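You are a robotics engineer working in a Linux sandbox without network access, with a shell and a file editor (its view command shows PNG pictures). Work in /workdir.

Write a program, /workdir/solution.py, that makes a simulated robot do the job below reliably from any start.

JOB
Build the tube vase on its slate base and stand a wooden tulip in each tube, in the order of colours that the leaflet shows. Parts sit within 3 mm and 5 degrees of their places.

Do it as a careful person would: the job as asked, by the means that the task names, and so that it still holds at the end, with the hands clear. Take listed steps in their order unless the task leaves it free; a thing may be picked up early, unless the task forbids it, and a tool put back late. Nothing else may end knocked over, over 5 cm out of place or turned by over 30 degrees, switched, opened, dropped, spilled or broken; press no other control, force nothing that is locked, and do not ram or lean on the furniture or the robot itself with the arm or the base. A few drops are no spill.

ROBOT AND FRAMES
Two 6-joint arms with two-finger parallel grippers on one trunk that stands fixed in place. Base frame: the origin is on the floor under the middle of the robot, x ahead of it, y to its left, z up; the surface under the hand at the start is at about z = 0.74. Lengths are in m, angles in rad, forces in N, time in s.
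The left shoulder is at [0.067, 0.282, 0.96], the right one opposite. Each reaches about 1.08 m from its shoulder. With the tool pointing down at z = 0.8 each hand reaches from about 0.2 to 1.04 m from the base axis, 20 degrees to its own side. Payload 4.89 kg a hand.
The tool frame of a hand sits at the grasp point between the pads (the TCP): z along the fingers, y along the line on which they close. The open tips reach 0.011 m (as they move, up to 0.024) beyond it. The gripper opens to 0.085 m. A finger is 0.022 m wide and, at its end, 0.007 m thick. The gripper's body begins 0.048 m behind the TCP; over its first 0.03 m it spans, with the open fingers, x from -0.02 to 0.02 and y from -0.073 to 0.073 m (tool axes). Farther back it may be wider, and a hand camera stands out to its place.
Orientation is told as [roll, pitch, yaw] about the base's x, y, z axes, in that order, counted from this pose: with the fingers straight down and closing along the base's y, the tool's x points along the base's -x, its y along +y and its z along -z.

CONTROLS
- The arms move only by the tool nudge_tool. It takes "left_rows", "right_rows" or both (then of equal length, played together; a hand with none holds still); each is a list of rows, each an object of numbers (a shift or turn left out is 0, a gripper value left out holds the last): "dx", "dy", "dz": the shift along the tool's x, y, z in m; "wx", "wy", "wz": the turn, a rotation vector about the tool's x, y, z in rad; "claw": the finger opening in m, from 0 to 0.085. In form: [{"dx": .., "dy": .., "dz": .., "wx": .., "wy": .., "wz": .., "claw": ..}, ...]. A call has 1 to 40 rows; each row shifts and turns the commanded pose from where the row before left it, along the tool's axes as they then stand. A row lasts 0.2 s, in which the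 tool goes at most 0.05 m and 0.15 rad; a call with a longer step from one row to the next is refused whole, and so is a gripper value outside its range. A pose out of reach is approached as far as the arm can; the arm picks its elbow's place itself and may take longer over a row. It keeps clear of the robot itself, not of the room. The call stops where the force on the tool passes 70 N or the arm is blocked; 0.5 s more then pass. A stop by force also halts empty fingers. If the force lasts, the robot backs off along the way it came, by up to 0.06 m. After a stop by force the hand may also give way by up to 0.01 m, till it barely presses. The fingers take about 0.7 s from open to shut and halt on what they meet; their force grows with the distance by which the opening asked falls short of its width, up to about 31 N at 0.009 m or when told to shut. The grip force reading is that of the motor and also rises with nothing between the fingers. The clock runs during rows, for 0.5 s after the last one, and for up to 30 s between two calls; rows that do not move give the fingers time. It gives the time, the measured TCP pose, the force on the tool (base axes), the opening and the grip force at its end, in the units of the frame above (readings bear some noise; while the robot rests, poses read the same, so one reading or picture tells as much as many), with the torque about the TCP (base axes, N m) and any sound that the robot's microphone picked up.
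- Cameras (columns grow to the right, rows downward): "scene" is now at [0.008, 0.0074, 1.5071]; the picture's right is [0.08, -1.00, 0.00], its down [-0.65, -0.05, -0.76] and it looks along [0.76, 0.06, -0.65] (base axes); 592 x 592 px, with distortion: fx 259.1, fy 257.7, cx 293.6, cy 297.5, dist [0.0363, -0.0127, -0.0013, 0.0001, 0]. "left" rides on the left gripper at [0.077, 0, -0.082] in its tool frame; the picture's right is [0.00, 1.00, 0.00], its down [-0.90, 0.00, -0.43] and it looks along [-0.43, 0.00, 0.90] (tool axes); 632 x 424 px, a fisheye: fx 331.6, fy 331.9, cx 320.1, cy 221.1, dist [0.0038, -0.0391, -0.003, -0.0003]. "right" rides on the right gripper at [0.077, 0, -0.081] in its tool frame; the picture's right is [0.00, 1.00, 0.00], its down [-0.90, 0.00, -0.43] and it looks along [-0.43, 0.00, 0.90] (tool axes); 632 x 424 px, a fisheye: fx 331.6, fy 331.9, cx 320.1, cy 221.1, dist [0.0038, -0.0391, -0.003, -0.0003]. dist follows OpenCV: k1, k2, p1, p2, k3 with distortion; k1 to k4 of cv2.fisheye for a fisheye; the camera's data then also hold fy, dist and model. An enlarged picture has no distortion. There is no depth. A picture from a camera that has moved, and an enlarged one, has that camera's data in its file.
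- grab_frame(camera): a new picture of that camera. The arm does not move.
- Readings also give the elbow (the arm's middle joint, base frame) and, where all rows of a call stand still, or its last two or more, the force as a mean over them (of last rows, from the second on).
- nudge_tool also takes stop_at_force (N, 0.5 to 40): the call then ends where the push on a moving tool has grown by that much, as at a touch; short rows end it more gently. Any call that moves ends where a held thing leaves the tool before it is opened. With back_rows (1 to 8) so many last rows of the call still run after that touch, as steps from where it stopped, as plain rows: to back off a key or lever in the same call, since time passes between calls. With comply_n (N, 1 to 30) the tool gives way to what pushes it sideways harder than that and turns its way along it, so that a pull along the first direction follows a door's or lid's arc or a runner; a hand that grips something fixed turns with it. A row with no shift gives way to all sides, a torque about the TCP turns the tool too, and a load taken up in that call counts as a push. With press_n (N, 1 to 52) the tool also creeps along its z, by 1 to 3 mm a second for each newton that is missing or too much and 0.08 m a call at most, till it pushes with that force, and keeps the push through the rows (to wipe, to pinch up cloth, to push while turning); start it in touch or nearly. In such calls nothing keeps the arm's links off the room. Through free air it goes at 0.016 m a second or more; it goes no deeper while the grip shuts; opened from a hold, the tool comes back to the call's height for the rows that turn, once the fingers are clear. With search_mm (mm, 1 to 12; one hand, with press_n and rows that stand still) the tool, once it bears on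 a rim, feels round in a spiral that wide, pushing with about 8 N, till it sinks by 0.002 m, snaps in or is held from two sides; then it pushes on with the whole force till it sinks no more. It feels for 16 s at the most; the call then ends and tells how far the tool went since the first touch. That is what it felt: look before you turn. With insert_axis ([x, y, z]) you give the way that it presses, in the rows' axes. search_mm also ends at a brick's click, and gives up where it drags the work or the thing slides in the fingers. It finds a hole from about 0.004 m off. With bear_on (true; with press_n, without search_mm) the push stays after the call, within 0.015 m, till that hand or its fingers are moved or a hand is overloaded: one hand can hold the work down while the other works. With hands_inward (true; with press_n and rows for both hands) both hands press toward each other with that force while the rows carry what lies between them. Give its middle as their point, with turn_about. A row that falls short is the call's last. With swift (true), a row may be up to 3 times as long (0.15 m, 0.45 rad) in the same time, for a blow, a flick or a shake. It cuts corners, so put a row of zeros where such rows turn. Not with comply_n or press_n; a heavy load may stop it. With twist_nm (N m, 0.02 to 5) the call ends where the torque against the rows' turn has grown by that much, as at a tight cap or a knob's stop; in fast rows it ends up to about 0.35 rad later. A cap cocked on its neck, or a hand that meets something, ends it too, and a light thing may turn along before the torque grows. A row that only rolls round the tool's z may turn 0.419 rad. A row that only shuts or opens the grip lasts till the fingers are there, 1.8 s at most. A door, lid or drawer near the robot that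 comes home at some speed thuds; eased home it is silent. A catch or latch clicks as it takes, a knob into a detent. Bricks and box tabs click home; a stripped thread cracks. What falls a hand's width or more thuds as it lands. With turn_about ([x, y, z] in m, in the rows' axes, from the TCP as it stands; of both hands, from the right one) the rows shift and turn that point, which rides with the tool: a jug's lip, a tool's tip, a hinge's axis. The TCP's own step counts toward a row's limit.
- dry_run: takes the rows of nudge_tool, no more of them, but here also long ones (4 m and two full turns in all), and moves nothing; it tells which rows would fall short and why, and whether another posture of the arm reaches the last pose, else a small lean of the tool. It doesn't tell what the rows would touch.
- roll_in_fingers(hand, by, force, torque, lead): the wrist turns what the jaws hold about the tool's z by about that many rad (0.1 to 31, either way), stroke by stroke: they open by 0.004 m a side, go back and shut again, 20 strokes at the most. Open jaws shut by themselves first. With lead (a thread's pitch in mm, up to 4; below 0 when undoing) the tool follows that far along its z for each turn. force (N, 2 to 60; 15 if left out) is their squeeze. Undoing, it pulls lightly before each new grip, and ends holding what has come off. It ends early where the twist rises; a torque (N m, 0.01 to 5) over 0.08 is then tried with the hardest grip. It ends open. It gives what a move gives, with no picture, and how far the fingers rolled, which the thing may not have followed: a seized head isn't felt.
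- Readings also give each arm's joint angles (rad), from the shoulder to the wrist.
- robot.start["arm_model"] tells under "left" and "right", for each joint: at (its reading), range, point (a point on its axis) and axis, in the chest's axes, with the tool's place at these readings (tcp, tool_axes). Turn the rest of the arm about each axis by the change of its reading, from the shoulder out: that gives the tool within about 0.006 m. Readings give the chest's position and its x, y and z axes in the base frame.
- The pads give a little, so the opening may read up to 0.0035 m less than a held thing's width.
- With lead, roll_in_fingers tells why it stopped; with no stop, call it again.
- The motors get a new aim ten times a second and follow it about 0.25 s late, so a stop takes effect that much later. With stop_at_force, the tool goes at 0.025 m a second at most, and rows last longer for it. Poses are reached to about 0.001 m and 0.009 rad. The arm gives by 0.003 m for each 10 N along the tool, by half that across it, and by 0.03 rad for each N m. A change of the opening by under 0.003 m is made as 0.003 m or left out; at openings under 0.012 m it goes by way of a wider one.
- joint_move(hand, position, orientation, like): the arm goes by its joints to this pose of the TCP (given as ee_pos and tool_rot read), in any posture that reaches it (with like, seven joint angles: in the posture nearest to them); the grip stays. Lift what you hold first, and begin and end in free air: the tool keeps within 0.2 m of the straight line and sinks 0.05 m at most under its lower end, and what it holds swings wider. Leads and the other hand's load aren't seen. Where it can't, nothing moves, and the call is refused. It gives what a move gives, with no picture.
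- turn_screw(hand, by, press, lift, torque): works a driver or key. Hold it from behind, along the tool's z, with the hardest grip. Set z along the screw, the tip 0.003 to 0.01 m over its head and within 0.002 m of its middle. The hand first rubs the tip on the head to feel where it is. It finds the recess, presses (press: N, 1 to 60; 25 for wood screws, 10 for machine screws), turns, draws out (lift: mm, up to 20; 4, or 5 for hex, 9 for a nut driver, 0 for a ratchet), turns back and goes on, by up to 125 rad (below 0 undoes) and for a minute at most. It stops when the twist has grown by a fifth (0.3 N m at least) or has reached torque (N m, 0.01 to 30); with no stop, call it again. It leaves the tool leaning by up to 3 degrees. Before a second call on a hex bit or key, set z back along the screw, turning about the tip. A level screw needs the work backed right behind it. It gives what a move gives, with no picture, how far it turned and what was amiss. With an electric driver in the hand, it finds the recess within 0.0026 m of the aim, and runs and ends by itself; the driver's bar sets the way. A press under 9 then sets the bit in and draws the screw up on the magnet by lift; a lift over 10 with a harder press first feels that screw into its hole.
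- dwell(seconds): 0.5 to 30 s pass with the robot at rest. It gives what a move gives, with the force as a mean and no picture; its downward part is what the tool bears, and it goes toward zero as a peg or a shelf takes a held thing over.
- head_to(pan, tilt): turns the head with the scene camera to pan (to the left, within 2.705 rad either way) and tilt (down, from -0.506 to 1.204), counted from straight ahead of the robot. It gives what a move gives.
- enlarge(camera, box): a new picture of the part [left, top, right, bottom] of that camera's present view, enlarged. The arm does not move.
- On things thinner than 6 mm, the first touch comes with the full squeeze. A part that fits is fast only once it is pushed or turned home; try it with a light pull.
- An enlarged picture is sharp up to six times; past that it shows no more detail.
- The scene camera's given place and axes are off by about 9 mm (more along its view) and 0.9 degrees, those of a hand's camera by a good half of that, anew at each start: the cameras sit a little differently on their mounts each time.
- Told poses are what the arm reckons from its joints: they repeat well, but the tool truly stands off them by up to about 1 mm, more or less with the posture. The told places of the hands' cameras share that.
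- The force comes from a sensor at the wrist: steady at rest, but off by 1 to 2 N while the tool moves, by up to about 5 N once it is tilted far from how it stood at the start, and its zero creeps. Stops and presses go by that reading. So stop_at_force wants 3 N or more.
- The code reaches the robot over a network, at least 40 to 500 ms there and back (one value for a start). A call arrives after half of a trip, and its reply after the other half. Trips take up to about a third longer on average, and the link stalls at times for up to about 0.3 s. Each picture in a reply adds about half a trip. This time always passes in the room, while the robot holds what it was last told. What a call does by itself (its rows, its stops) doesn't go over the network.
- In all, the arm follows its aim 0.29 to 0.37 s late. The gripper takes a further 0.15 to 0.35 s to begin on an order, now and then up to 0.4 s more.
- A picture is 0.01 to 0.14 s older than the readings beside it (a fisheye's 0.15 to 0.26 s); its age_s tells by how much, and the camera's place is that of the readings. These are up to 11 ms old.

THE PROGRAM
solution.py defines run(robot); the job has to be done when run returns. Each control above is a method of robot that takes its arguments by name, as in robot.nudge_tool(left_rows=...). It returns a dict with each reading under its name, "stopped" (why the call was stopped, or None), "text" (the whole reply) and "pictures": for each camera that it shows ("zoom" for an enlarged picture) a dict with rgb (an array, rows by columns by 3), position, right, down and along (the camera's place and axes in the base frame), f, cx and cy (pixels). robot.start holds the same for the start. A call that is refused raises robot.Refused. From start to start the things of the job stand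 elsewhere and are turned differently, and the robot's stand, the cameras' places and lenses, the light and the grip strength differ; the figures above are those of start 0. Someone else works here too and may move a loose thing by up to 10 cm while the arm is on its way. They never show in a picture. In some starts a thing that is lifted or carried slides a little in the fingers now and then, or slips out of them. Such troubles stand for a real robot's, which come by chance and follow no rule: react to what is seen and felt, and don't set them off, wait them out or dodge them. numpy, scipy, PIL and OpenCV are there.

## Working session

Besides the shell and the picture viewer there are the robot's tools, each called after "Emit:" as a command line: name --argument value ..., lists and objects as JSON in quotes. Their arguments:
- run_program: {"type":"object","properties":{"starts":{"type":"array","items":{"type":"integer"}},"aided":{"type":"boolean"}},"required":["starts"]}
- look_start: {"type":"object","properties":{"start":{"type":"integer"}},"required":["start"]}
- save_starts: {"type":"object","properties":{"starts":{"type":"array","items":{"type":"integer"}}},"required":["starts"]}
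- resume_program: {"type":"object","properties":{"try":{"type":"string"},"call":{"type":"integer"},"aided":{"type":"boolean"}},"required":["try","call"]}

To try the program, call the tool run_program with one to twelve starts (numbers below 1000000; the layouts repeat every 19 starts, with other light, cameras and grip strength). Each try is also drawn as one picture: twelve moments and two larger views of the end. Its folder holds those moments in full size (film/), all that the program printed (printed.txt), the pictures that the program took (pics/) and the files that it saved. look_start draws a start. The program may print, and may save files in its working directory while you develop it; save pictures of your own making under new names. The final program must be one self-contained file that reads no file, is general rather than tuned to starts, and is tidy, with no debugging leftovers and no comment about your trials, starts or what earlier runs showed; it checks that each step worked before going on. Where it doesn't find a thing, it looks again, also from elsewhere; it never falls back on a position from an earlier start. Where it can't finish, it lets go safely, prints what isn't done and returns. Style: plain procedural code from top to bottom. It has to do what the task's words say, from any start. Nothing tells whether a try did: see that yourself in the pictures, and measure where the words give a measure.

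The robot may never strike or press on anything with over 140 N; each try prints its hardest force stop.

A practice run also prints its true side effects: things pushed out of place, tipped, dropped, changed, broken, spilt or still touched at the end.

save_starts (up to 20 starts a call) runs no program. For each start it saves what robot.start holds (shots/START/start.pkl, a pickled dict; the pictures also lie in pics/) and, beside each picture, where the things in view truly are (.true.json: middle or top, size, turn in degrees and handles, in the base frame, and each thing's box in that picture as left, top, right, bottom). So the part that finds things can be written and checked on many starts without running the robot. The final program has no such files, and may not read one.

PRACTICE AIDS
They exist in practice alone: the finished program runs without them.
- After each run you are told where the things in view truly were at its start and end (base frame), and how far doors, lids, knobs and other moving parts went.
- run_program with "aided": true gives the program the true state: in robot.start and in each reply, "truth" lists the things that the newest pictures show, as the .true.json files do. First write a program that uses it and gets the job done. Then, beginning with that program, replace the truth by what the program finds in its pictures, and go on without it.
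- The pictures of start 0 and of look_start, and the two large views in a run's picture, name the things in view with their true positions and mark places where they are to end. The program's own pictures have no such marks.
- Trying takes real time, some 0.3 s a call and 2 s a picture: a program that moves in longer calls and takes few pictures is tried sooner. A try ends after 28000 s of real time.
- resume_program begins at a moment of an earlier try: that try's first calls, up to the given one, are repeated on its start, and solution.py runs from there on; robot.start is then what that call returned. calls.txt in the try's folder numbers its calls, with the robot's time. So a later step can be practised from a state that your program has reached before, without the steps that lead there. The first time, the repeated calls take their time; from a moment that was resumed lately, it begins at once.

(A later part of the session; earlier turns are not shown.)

Emit:
run_program --starts '[206,207,208,209,210,211,212,213,214,218]'

```text
start 206: the program ran to its end; ended at 1535 s after 879 calls; force stops 0; side effects: none; picture: runs/055_start206/film.png
truly, at the start (base frame, m): slate base middle [0.792, 0.005, 0.752], turned -91.0 degrees; oak upright middle [0.733, -0.255, 0.822], turned -90.0 degrees; oak upright middle [0.733, -0.335, 0.822], turned -90.0 degrees; wide rail middle [0.576, -0.001, 0.746], turned -76.0 degrees; narrow rail middle [0.68, -0.022, 0.746], turned -90.0 degrees; glass tube middle [0.899, -0.402, 0.809], turned -46.0 degrees; wooden tulip middle [0.706, 0.312, 0.77], turned -89.0 degrees; glass tube middle [0.976, -0.16, 0.809], turned -11.0 degrees; wooden tulip middle [0.708, 0.212, 0.77], turned -89.0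 degrees; glass tube middle [0.901, -0.13, 0.809], turned -79.0 degrees; wooden tulip middle [0.705, 0.412, 0.77], turned -89.0 degrees; glass tube middle [0.657, -0.336, 0.809], turned -128.0 degrees; wooden tulip middle [0.707, 0.262, 0.77], turned -89.0 degrees; glass tube middle [0.639, -0.211, 0.809], turned 116.0 degrees; wooden tulip middle [0.706, 0.362, 0.77], turned -89.0 degrees; tulip rest middle [0.704, 0.313, 0.756], turned -89.0 degrees
truly, at the end (base frame, m): slate base middle [0.792, 0.005, 0.752], turned -91.0 degrees; oak upright middle [0.794, 0.139, 0.814], turned -91.0 degrees; oak upright middle [0.79, -0.129, 0.814], turned -91.0 degrees; wide rail middle [0.792, 0.005, 0.806], turned -91.0 degrees; narrow rail middle [0.792, 0.005, 0.866], turned -91.0 degrees; glass tube middle [0.793, 0.053, 0.827], turned 13.0 degrees; wooden tulip middle [0.797, 0.097, 0.886], turned -109.0 degrees; glass tube middle [0.794, 0.101, 0.827], turned 32.0 degrees; wooden tulip middle [0.793, 0.047, 0.886], turned -91.0 degrees; glass tube middle [0.792, 0.005, 0.827], turned -50.0 degrees; wooden tulip middle [0.788, 0.008, 0.886], turned -128.0 degrees; glass tube middle [0.79, -0.091, 0.827], turned -54.0 degrees; wooden tulip middle [0.793, -0.048, 0.886], turned -102.0 degrees; glass tube middle [0.791, -0.043, 0.827], turned 134.0 degrees; wooden tulip middle [0.789, -0.087, 0.886], turned -79.0 degrees; dipping dish middle [0.676, -0.516, 0.756], turned 180.0 degrees
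Trouble: the tube 4 had slid down to the very tips of the fingers.
The vase is built and the tulips stand in the leaflet's order.

start 207: the program ran to its end; ended at 1212 s after 807 calls; force stops 0; side effects: none; picture: runs/055_start207/film.png
truly, at the start (base frame, m): slate base middle [0.774, 0.098, 0.752], turned -92.0 degrees; oak upright middle [0.733, -0.155, 0.822], turned -90.0 degrees; oak upright middle [0.733, -0.235, 0.822], turned -90.0 degrees; wide rail middle [0.56, 0.07, 0.746], turned -88.0 degrees; narrow rail middle [0.656, 0.097, 0.746], turned -91.0 degrees; glass tube middle [0.645, -0.163, 0.809], turned 159.0 degrees; wooden tulip middle [0.689, 0.419, 0.77], turned -87.0 degrees; glass tube middle [0.918, -0.272, 0.809], turned 4.0 degrees; wooden tulip middle [0.695, 0.32, 0.77], turned -87.0 degrees; glass tube middle [1.005, -0.08, 0.809], turned 133.0 degrees; wooden tulip middle [0.684, 0.519, 0.77], turned -87.0 degrees; glass tube middle [0.656, -0.113, 0.809], turned -57.0 degrees; wooden tulip middle [0.692, 0.369, 0.77], turned -87.0 degrees; glass tube middle [0.627, -0.226, 0.809], turned -151.0 degrees; wooden tulip middle [0.687, 0.469, 0.77], turned -87.0 degrees; tube block middle [0.765, -0.215, 0.756], turned -90.0 degrees
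truly, at the end (base frame, m): slate base middle [0.774, 0.098, 0.752], turned -92.0 degrees; oak upright middle [0.779, 0.232, 0.814], turned -92.0 degrees; oak upright middle [0.769, -0.035, 0.814], turned -92.0 degrees; wide rail middle [0.774, 0.099, 0.806], turned -92.0 degrees; narrow rail middle [0.774, 0.099, 0.866], turned -92.0 degrees; glass tube middle [0.772, 0.051, 0.827], turned 173.0 degrees; wooden tulip middle [0.777, 0.199, 0.887], turned -111.0 degrees; glass tube middle [0.775, 0.146, 0.827], turned 47.0 degrees; wooden tulip middle [0.775, 0.141, 0.886], turned -95.0 degrees; glass tube middle [0.778, 0.194, 0.827], turned 176.0 degrees; wooden tulip middle [0.769, 0.101, 0.886], turned -129.0 degrees; glass tube middle [0.77, 0.003, 0.827], turned -29.0 degrees; wooden tulip middle [0.768, 0.047, 0.886], turned -107.0 degrees; glass tube middle [0.774, 0.099, 0.827], turned -93.0 degrees; wooden tulip middle [0.765, 0.003, 0.886], turned -91.0 degrees; dipping dish middle [0.67, -0.504, 0.756], turned 180.0 degrees
The vase is built and the tulips stand in the leaflet's order.

start 208: the program ran to its end; ended at 1394 s after 815 calls; force stops 0; side effects: none; picture: runs/055_start208/film.png
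truly, at the start (base frame, m): slate base middle [0.784, 0.016, 0.752], turned -89.0 degrees; oak upright middle [0.733, -0.255, 0.822], turned -90.0 degrees; oak upright middle [0.733, -0.335, 0.822], turned -90.0 degrees; wide rail middle [0.568, -0.074, 0.746], turned -85.0 degrees; narrow rail middle [0.668, -0.02, 0.746], turned -95.0 degrees; glass tube middle [0.936, -0.12, 0.809], turned -147.0 degrees; wooden tulip middle [0.718, 0.323, 0.77], turned -91.0 degrees; glass tube middle [0.739, -0.464, 0.809], turned 4.0 degrees; wooden tulip middle [0.716, 0.223, 0.77], turned -91.0 degrees; glass tube middle [0.934, -0.295, 0.809], turned -109.0 degrees; wooden tulip middle [0.721, 0.423, 0.77], turned -91.0 degrees; glass tube middle [0.882, -0.114, 0.809], turned -136.0 degrees; wooden tulip middle [0.717, 0.273, 0.77], turned -91.0 degrees; glass tube middle [0.858, -0.217, 0.809], turned 84.0 degrees; wooden tulip middle [0.72, 0.373, 0.77], turned -91.0 degrees; tulip rest middle [0.716, 0.324, 0.756], turned -91.0 degrees
truly, at the end (base frame, m): slate base middle [0.784, 0.016, 0.752], turned -89.0 degrees; oak upright middle [0.786, -0.118, 0.814], turned -89.0 degrees; oak upright middle [0.781, 0.15, 0.814], turned -89.0 degrees; wide rail middle [0.784, 0.016, 0.806], turned -89.0 degrees; narrow rail middle [0.784, 0.016, 0.866], turned -89.0 degrees; glass tube middle [0.786, -0.079, 0.827], turned -116.0 degrees; wooden tulip middle [0.782, 0.106, 0.886], turned -109.0 degrees; glass tube middle [0.783, 0.064, 0.827], turned 65.0 degrees; wooden tulip middle [0.786, 0.059, 0.886], turned -68.0 degrees; glass tube middle [0.783, 0.016, 0.827], turned -63.0 degrees; wooden tulip middle [0.787, 0.019, 0.887], turned -127.0 degrees; glass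 tube middle [0.784, -0.031, 0.827], turned -120.0 degrees; wooden tulip middle [0.786, -0.037, 0.886], turned -105.0 degrees; glass tube middle [0.782, 0.112, 0.827], turned 129.0 degrees; wooden tulip middle [0.787, -0.085, 0.886], turned -89.0 degrees; dipping dish middle [0.676, -0.516, 0.756], turned 180.0 degrees
The vase is built and the tulips stand in the leaflet's order.

start 209: the program ran to its end; ended at 1469 s after 817 calls; force stops 0; side effects: none; picture: runs/055_start209/film.png
truly, at the start (base frame, m): slate base middle [0.812, -0.001, 0.752], turned -85.0 degrees; oak upright middle [0.733, -0.255, 0.822], turned -90.0 degrees; oak upright middle [0.733, -0.335, 0.822], turned -90.0 degrees; wide rail middle [0.582, -0.011, 0.746], turned -79.0 degrees; narrow rail middle [0.69, -0.01, 0.746], turned -91.0 degrees; glass tube middle [0.928, -0.416, 0.809], turned 147.0 degrees; wooden tulip middle [0.706, 0.317, 0.77], turned -89.0 degrees; glass tube middle [0.567, -0.292, 0.809], turned -15.0 degrees; wooden tulip middle [0.708, 0.217, 0.77], turned -89.0 degrees; glass tube middle [0.964, -0.171, 0.809], turned 4.0 degrees; wooden tulip middle [0.704, 0.417, 0.77], turned -89.0 degrees; glass tube middle [1.011, -0.11, 0.809], turned 21.0 degrees; wooden tulip middle [0.707, 0.267, 0.77], turned -89.0 degrees; glass tube middle [0.909, -0.313, 0.809], turned 136.0 degrees; wooden tulip middle [0.705, 0.367, 0.77], turned -89.0 degrees; tulip rest middle [0.704, 0.318, 0.756], turned -89.0 degrees
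truly, at the end (base frame, m): slate base middle [0.812, -0.001, 0.752], turned -85.0 degrees; oak upright middle [0.825, -0.134, 0.814], turned -84.0 degrees; oak upright middle [0.799, 0.132, 0.814], turned -84.0 degrees; wide rail middle [0.812, 0.0, 0.806], turned -84.0 degrees; narrow rail middle [0.812, 0.0, 0.866], turned -85.0 degrees; glass tube middle [0.803, 0.095, 0.827], turned -147.0 degrees; wooden tulip middle [0.803, 0.099, 0.886], turned -119.0 degrees; glass tube middle [0.821, -0.096, 0.827], turned 95.0 degrees; wooden tulip middle [0.808, 0.045, 0.886], turned -85.0 degrees; glass tube middle [0.807, 0.047, 0.827], turned 54.0 degrees; wooden tulip middle [0.814, 0.003, 0.887], turned -118.0 degrees; glass tube middle [0.816, -0.048, 0.827], turned 56.0 degrees; wooden tulip middle [0.813, -0.045, 0.886], turned -95.0 degrees; glass tube middle [0.812, -0.001, 0.827], turned -159.0 degrees; wooden tulip middle [0.818, -0.093, 0.887], turned -73.0 degrees; dipping dish middle [0.676, -0.516, 0.756], turned 180.0 degrees
The vase is built and the tulips stand in the leaflet's order.

start 210: the program ran to its end; ended at 1321 s after 866 calls; force stops 0; side effects: none; picture: runs/055_start210/film.png
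truly, at the start (base frame, m): slate base middle [0.806, -0.016, 0.752], turned -99.0 degrees; oak upright middle [0.733, -0.255, 0.822], turned -90.0 degrees; oak upright middle [0.733, -0.335, 0.822], turned -90.0 degrees; wide rail middle [0.579, 0.0, 0.746], turned -88.0 degrees; narrow rail middle [0.655, -0.006, 0.746], turned -89.0 degrees; glass tube middle [0.953, -0.1, 0.809], turned -40.0 degrees; wooden tulip middle [0.747, 0.308, 0.77], turned -94.0 degrees; glass tube middle [0.61, -0.234, 0.809], turned -118.0 degrees; wooden tulip middle [0.739, 0.208, 0.77], turned -94.0 degrees; glass tube middle [0.94, -0.399, 0.809], turned -97.0 degrees; wooden tulip middle [0.754, 0.407, 0.77], turned -94.0 degrees; glass tube middle [0.569, -0.285, 0.809], turned -63.0 degrees; wooden tulip middle [0.743, 0.258, 0.77], turned -94.0 degrees; glass tube middle [0.878, -0.364, 0.809], turned -58.0 degrees; wooden tulip middle [0.75, 0.358, 0.77], turned -94.0 degrees; dipping dish middle [0.67, -0.604, 0.756], turned 180.0 degrees
truly, at the end (base frame, m): slate base middle [0.806, -0.016, 0.752], turned -99.0 degrees; oak upright middle [0.785, -0.148, 0.814], turned -99.0 degrees; oak upright middle [0.827, 0.116, 0.814], turned -99.0 degrees; wide rail middle [0.806, -0.016, 0.806], turned -99.0 degrees; narrow rail middle [0.806, -0.016, 0.866], turned -99.0 degrees; glass tube middle [0.799, -0.063, 0.827], turned -33.0 degrees; wooden tulip middle [0.819, 0.083, 0.886], turned -139.0 degrees; glass tube middle [0.806, -0.016, 0.827], turned -129.0 degrees; wooden tulip middle [0.811, 0.027, 0.886], turned -100.0 degrees; glass tube middle [0.821, 0.079, 0.827], turned -46.0 degrees; wooden tulip middle [0.81, -0.019, 0.886], turned -123.0 degrees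; glass tube middle [0.791, -0.111, 0.827], turned 33.0 degrees; wooden tulip middle [0.802, -0.067, 0.886], turned -113.0 degrees; glass tube middle [0.813, 0.032, 0.827], turned -7.0 degrees; wooden tulip middle [0.791, -0.106, 0.887], turned -97.0 degrees; dipping dish middle [0.676, -0.516, 0.756], turned 180.0 degrees
Trouble: the tulip 4 does not lie in the fingers as it should.
The vase is built and the tulips stand in the leaflet's order.

start 211: the program ran to its end; ended at 1558 s after 872 calls; force stops 0; side effects: none; picture: runs/055_start211/film.png
truly, at the start (base frame, m): slate base middle [0.773, 0.011, 0.752], turned -92.0 degrees; oak upright middle [0.723, -0.248, 0.822], turned -87.0 degrees; oak upright middle [0.726, -0.328, 0.822], turned -87.0 degrees; wide rail middle [0.567, -0.069, 0.746], turned -80.0 degrees; narrow rail middle [0.668, -0.002, 0.746], turned -89.0 degrees; glass tube middle [0.653, -0.309, 0.809], turned -15.0 degrees; wooden tulip middle [0.723, 0.316, 0.77], turned -89.0 degrees; glass tube middle [0.925, -0.05, 0.809], turned 76.0 degrees; wooden tulip middle [0.725, 0.216, 0.77], turned -89.0 degrees; glass tube middle [0.835, -0.194, 0.809], turned -58.0 degrees; wooden tulip middle [0.722, 0.416, 0.77], turned -89.0 degrees; glass tube middle [0.582, -0.278, 0.809], turned 120.0 degrees; wooden tulip middle [0.724, 0.266, 0.77], turned -89.0 degrees; glass tube middle [0.879, -0.247, 0.809], turned -127.0 degrees; wooden tulip middle [0.723, 0.366, 0.77], turned -89.0 degrees; tube block middle [0.757, -0.307, 0.756], turned -87.0 degrees
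truly, at the end (base frame, m): slate base middle [0.773, 0.011, 0.752], turned -92.0 degrees; oak upright middle [0.769, -0.123, 0.814], turned -92.0 degrees; oak upright middle [0.778, 0.145, 0.814], turned -92.0 degrees; wide rail middle [0.774, 0.011, 0.806], turned -92.0 degrees; narrow rail middle [0.774, 0.011, 0.866], turned -92.0 degrees; glass tube middle [0.774, 0.011, 0.827], turned 58.0 degrees; wooden tulip middle [0.775, 0.102, 0.886], turned -110.0 degrees; glass tube middle [0.77, -0.086, 0.827], turned 119.0 degrees; wooden tulip middle [0.776, 0.058, 0.886], turned -64.0 degrees; glass tube middle [0.777, 0.107, 0.827], turned -15.0 degrees; wooden tulip middle [0.772, 0.006, 0.886], turned -128.0 degrees; glass tube middle [0.773, -0.037, 0.827], turned 104.0 degrees; wooden tulip middle [0.773, -0.037, 0.886], turned -102.0 degrees; glass tube middle [0.775, 0.06, 0.827], turned -83.0 degrees; wooden tulip middle [0.773, -0.09, 0.886], turned -93.0 degrees; dipping dish middle [0.676, -0.516, 0.756], turned 180.0 degrees
The vase is built and the tulips stand in the leaflet's order.

start 212: the program ran to its end; ended at 1287 s after 829 calls; force stops 0; side effects: none; picture: runs/055_start212/film.png
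truly, at the start (base frame, m): slate base middle [0.788, -0.017, 0.752], turned -85.0 degrees; oak upright middle [0.728, -0.266, 0.822], turned -91.0 degrees; oak upright middle [0.726, -0.346, 0.822], turned -91.0 degrees; wide rail middle [0.558, -0.104, 0.746], turned 92.0 degrees; narrow rail middle [0.681, -0.034, 0.746], turned -88.0 degrees; glass tube middle [0.933, -0.082, 0.809], turned -27.0 degrees; wooden tulip middle [0.72, 0.306, 0.77], turned -87.0 degrees; glass tube middle [0.903, -0.285, 0.809], turned -123.0 degrees; wooden tulip middle [0.726, 0.206, 0.77], turned -87.0 degrees; glass tube middle [0.633, -0.253, 0.809], turned -132.0 degrees; wooden tulip middle [0.715, 0.406, 0.77], turned -87.0 degrees; glass tube middle [0.613, -0.306, 0.809], turned 97.0 degrees; wooden tulip middle [0.723, 0.256, 0.77], turned -87.0 degrees; glass tube middle [0.893, -0.438, 0.809], turned -54.0 degrees; wooden tulip middle [0.717, 0.356, 0.77], turned -87.0 degrees; tube block middle [0.758, -0.327, 0.756], turned -91.0 degrees
truly, at the end (base frame, m): slate base middle [0.788, -0.017, 0.752], turned -85.0 degrees; oak upright middle [0.799, -0.151, 0.814], turned -85.0 degrees; oak upright middle [0.776, 0.116, 0.814], turned -85.0 degrees; wide rail middle [0.788, -0.016, 0.806], turned 95.0 degrees; narrow rail middle [0.788, -0.017, 0.866], turned -85.0 degrees; glass tube middle [0.796, -0.112, 0.827], turned 23.0 degrees; wooden tulip middle [0.774, 0.078, 0.887], turned -104.0 degrees; glass tube middle [0.784, 0.031, 0.827], turned -73.0 degrees; wooden tulip middle [0.787, 0.027, 0.886], turned -75.0 degrees; glass tube middle [0.788, -0.016, 0.827], turned -141.0 degrees; wooden tulip middle [0.79, -0.013, 0.886], turned -110.0 degrees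; glass tube middle [0.792, -0.064, 0.827], turned -168.0 degrees; wooden tulip middle [0.792, -0.07, 0.886], turned -95.0 degrees; glass tube middle [0.779, 0.079, 0.827], turned 10.0 degrees; wooden tulip middle [0.792, -0.11, 0.887], turned -88.0 degrees; dipping dish middle [0.676, -0.516, 0.756], turned 180.0 degrees
The vase is built and the tulips stand in the leaflet's order.

start 213: the program ran to its end; ended at 1274 s after 820 calls; force stops 0; side effects: none; picture: runs/055_start213/film.png
truly, at the start (base frame, m): slate base middle [0.78, -0.021, 0.752], turned -87.0 degrees; oak upright middle [0.733, -0.255, 0.822], turned -90.0 degrees; oak upright middle [0.733, -0.335, 0.822], turned -90.0 degrees; wide rail middle [0.591, -0.052, 0.746], turned -93.0 degrees; narrow rail middle [0.674, -0.01, 0.746], turned -93.0 degrees; glass tube middle [0.916, -0.39, 0.809], turned 63.0 degrees; wooden tulip middle [0.733, 0.298, 0.77], turned -92.0 degrees; glass tube middle [0.944, -0.28, 0.809], turned -22.0 degrees; wooden tulip middle [0.729, 0.198, 0.77], turned -92.0 degrees; glass tube middle [0.958, -0.074, 0.809], turned 165.0 degrees; wooden tulip middle [0.737, 0.398, 0.77], turned -92.0 degrees; glass tube middle [0.658, -0.352, 0.809], turned -38.0 degrees; wooden tulip middle [0.731, 0.248, 0.77], turned -92.0 degrees; glass tube middle [0.648, -0.276, 0.809], turned -6.0 degrees; wooden tulip middle [0.735, 0.348, 0.77], turned -92.0 degrees; tulip rest middle [0.731, 0.299, 0.756], turned -92.0 degrees
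truly, at the end (base frame, m): slate base middle [0.78, -0.021, 0.752], turned -87.0 degrees; oak upright middle [0.786, -0.154, 0.814], turned -87.0 degrees; oak upright middle [0.773, 0.113, 0.814], turned -87.0 degrees; wide rail middle [0.78, -0.02, 0.806], turned -87.0 degrees; narrow rail middle [0.78, -0.02, 0.866], turned -87.0 degrees; glass tube middle [0.775, 0.076, 0.827], turned 126.0 degrees; wooden tulip middle [0.773, 0.08, 0.886], turned -103.0 degrees; glass tube middle [0.778, 0.028, 0.827], turned 26.0 degrees; wooden tulip middle [0.778, 0.025, 0.886], turned -78.0 degrees; glass tube middle [0.784, -0.116, 0.827], turned -159.0 degrees; wooden tulip middle [0.777, -0.017, 0.887], turned -121.0 degrees; glass tube middle [0.78, -0.02, 0.827], turned 35.0 degrees; wooden tulip middle [0.782, -0.073, 0.886], turned -90.0 degrees; glass tube middle [0.782, -0.068, 0.827], turned 57.0 degrees; wooden tulip middle [0.784, -0.122, 0.886], turned -90.0 degrees; dipping dish middle [0.676, -0.516, 0.756], turned 180.0 degrees
The vase is built and the tulips stand in the leaflet's order.

start 214: the program ran to its end; ended at 1365 s after 840 calls; force stops 0; side effects: none; picture: runs/055_start214/film.png
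truly, at the start (base frame, m): slate base middle [0.793, -0.002, 0.752], turned -80.0 degrees; oak upright middle [0.733, -0.255, 0.822], turned -90.0 degrees; oak upright middle [0.733, -0.335, 0.822], turned -90.0 degrees; wide rail middle [0.594, -0.252, 0.746], turned 94.0 degrees; narrow rail middle [0.68, -0.01, 0.746], turned -91.0 degrees; glass tube middle [0.788, -0.456, 0.809], turned 48.0 degrees; wooden tulip middle [0.732, 0.308, 0.77], turned -91.0 degrees; glass tube middle [0.664, -0.407, 0.809], turned -105.0 degrees; wooden tulip middle [0.73, 0.208, 0.77], turned -91.0 degrees; glass tube middle [0.677, -0.303, 0.809], turned -87.0 degrees; wooden tulip middle [0.734, 0.408, 0.77], turned -91.0 degrees; glass tube middle [0.937, -0.354, 0.809], turned 26.0 degrees; wooden tulip middle [0.731, 0.258, 0.77], turned -91.0 degrees; glass tube middle [0.964, -0.294, 0.809], turned 97.0 degrees; wooden tulip middle [0.733, 0.358, 0.77], turned -91.0 degrees; tube block middle [0.765, -0.315, 0.756], turned -90.0 degrees
truly, at the end (base frame, m): slate base middle [0.793, -0.002, 0.752], turned -80.0 degrees; oak upright middle [0.816, -0.134, 0.814], turned -80.0 degrees; oak upright middle [0.771, 0.13, 0.814], turned -80.0 degrees; wide rail middle [0.793, -0.001, 0.806], turned 100.0 degrees; narrow rail middle [0.793, -0.001, 0.866], turned -80.0 degrees; glass tube middle [0.801, -0.048, 0.827], turned 102.0 degrees; wooden tulip middle [0.782, 0.091, 0.886], turned -111.0 degrees; glass tube middle [0.81, -0.096, 0.827], turned -20.0 degrees; wooden tulip middle [0.785, 0.04, 0.886], turned -59.0 degrees; glass tube middle [0.777, 0.093, 0.827], turned -92.0 degrees; wooden tulip middle [0.796, -0.005, 0.886], turned -113.0 degrees; glass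 tube middle [0.785, 0.045, 0.827], turned 97.0 degrees; wooden tulip middle [0.799, -0.049, 0.886], turned -95.0 degrees; glass tube middle [0.793, -0.001, 0.827], turned 154.0 degrees; wooden tulip middle [0.806, -0.094, 0.887], turned -93.0 degrees; dipping dish middle [0.676, -0.516, 0.756], turned 180.0 degrees
The vase is built and the tulips stand in the leaflet's order.

start 218: the program ran to its end; ended at 1293 s after 815 calls; force stops 0; side effects: none; picture: runs/055_start218/film.png
truly, at the start (base frame, m): slate base middle [0.832, 0.08, 0.752], turned -93.0 degrees; oak upright middle [0.756, -0.184, 0.822], turned -89.0 degrees; oak upright middle [0.758, -0.264, 0.822], turned -89.0 degrees; wide rail middle [0.658, 0.061, 0.746], turned -90.0 degrees; narrow rail middle [0.732, 0.091, 0.746], turned -90.0 degrees; glass tube middle [0.587, 0.055, 0.809], turned 139.0 degrees; wooden tulip middle [0.808, 0.413, 0.77], turned -88.0 degrees; glass tube middle [0.921, 0.031, 0.809], turned -6.0 degrees; wooden tulip middle [0.812, 0.314, 0.77], turned -88.0 degrees; glass tube middle [0.632, -0.212, 0.809], turned -112.0 degrees; wooden tulip middle [0.804, 0.513, 0.77], turned -88.0 degrees; glass tube middle [0.952, -0.098, 0.809], turned -120.0 degrees; wooden tulip middle [0.81, 0.364, 0.77], turned -88.0 degrees; glass tube middle [1.012, -0.107, 0.809], turned -52.0 degrees; wooden tulip middle [0.806, 0.463, 0.77], turned -88.0 degrees; tulip rest middle [0.805, 0.414, 0.756], turned -88.0 degrees
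truly, at the end (base frame, m): slate base middle [0.832, 0.08, 0.752], turned -93.0 degrees; oak upright middle [0.824, -0.054, 0.814], turned -93.0 degrees; oak upright middle [0.839, 0.214, 0.814], turned -93.0 degrees; wide rail middle [0.832, 0.08, 0.806], turned 87.0 degrees; narrow rail middle [0.832, 0.08, 0.866], turned -93.0 degrees; glass tube middle [0.837, 0.176, 0.827], turned 136.0 degrees; wooden tulip middle [0.836, 0.174, 0.886], turned -108.0 degrees; glass tube middle [0.827, -0.015, 0.827], turned 21.0 degrees; wooden tulip middle [0.836, 0.127, 0.886], turned -96.0 degrees; glass tube middle [0.829, 0.033, 0.827], turned -55.0 degrees; wooden tulip middle [0.829, 0.075, 0.886], turned -121.0 degrees; glass tube middle [0.834, 0.128, 0.827], turned -79.0 degrees; wooden tulip middle [0.828, 0.027, 0.886], turned -96.0 degrees; glass tube middle [0.831, 0.08, 0.827], turned -9.0 degrees; wooden tulip middle [0.828, -0.021, 0.886], turned -81.0 degrees
The vase is built and the tulips stand in the leaflet's order.
```

```bash
cd /workdir; python dev/chk3.py 055; md5sum solution.py dev/final_d.py runs/055_start206/solution.py; cat runs/055*/printed.txt | sort | uniq -c
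```

```text
261bf7d89a242733272cb99bae4c5113  solution.py
261bf7d89a242733272cb99bae4c5113  dev/final_d.py
261bf7d89a242733272cb99bae4c5113  runs/055_start206/solution.py
     10 The vase is built and the tulips stand in the leaflet's order.
      1 Trouble: the tube 4 had slid down to the very tips of the fingers.
      1 Trouble: the tulip 4 does not lie in the fingers as it should.
```

View /workdir/v/a.png

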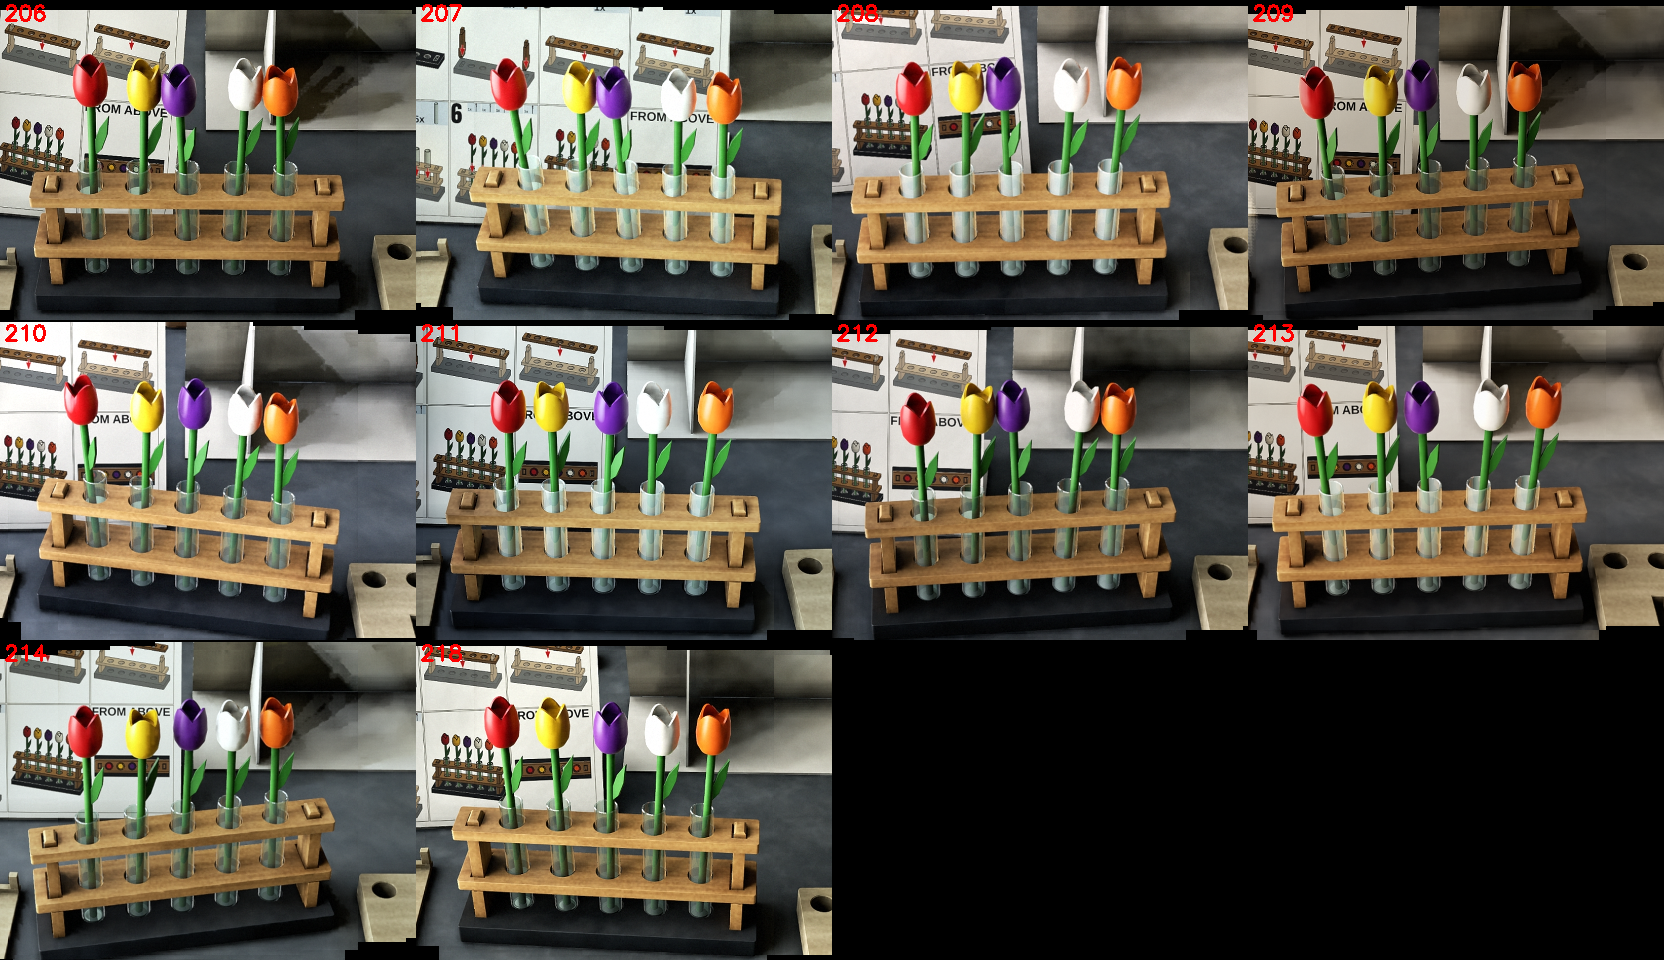

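```bash
cd /workdir; python - <<'E'
import numpy as np
# slate x,y,yaw | uprights | rails | tubes | tulips (true end places in mm, as reported)
D={206:((792,5,-91),[(794,139),(790,-129)],[(792,5),(792,5)],[(793,53),(794,101),(792,5),(790,-91),(791,-43)],[(797,97),(793,47),(788,8),(793,-48),(789,-87)]),
207:((774,98,-92),[(779,232),(769,-35)],[(774,99),(774,99)],[(772,51),(775,146),(778,194),(770,3),(774,99)],[(777,199),(775,141),(769,101),(768,47),(765,3)]),
208:((784,16,-89),[(786,-118),(781,150)],[(784,16),(784,16)],[(786,-79),(783,64),(783,16),(784,-31),(782,112)],[(782,106),(786,59),(787,19),(786,-37),(787,-85)]),
209:((812,-1,-85),[(825,-134),(799,132)],[(812,0),(812,0)],[(803,95),(821,-96),(807,47),(816,-48),(812,-1)],[(803,99),(808,45),(814,3),(813,-45),(818,-93)]),
210:((806,-16,-99),[(785,-148),(827,116)],[(806,-16),(806,-16)],[(799,-63),(806,-16),(821,79),(791,-111),(813,32)],[(819,83),(811,27),(810,-19),(802,-67),(791,-106)]),
211:((773,11,-92),[(769,-123),(778,145)],[(774,11),(774,11)],[(774,11),(770,-86),(777,107),(773,-37),(775,60)],[(775,102),(776,58),(772,6),(773,-37),(773,-90)]),
212:((788,-17,-85),[(799,-151),(776,116)],[(788,-16),(788,-17)],[(796,-112),(784,31),(788,-16),(792,-64),(779,79)],[(774,78),(787,27),(790,-13),(792,-70),(792,-110)]),
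213:((780,-21,-87),[(786,-154),(773,113)],[(780,-20),(780,-20)],[(775,76),(778,28),(784,-116),(780,-20),(782,-68)],[(773,80),(778,25),(777,-17),(782,-73),(784,-122)]),
214:((793,-2,-80),[(816,-134),(771,130)],[(793,-1),(793,-1)],[(801,-48),(810,-96),(777,93),(785,45),(793,-1)],[(782,91),(785,40),(796,-5),(799,-49),(806,-94)]),
218:((832,80,-93),[(824,-54),(839,214)],[(832,80),(832,80)],[(837,176),(827,-15),(829,33),(834,128),(831,80)],[(836,174),(836,127),(829,75),(828,27),(828,-21)])}
W=[[],[],[],[]]
for n,(s,*g) in D.items():
    a=np.array([np.cos(np.radians(s[2])),np.sin(np.radians(s[2]))])
    for w,ps,offs in zip(W,g,([-134,134],[0],[-96,-48,0,48,96],[-96,-48,0,48,96])):
        w+=[min(np.linalg.norm(np.array(p)-s[:2]-o*a) for o in offs) for p in ps]
for k,w in zip(('uprights','rails','tubes','tulip middles'),W): print(k,'max %.1f median %.1f, within 3 mm: %d/%d'%(max(w),np.median(w),sum(x<=3 for x in w),len(w)))
E
grep -n "truth\|pickle\|open(\|# dev\|log('" solution.py; tail -22 solution.py
```

```text
uprights max 1.4 median 0.5, within 3 mm: 20/20
rails max 1.0 median 1.0, within 3 mm: 20/20
tubes max 1.7 median 0.8, within 3 mm: 50/50
tulip middles max 6.1 median 5.0, within 3 mm: 7/50
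                    break
            add_part(*open_steps()[0][1:])
            centre_tulips()
        except (Trouble, state["robot"].Refused) as trouble:
            print(f"Trouble: {trouble}.")
            unsure = True
    clear_hands()


def run(robot):
    try:
        begin(robot)
        survey()
        build()
    except (Trouble, Impasse, robot.Refused) as trouble:
        print(f"Stopped: {trouble}.")
    undone = [title for title, _, _ in open_steps()]
    standing = [name for name in TULIPS if name in state["places"]]
    if not undone and share_out(standing, [state["places"][name] for name in standing]) != standing:
        undone.append("the order of the colours")
    undone += [f"the foot of {name} in the middle of its tube" for name in standing if name in state["off centre"]]
    print("Not done: " + ", ".join(undone) + "." if undone else "The vase is built and the tulips stand in the leaflet's order.")
```

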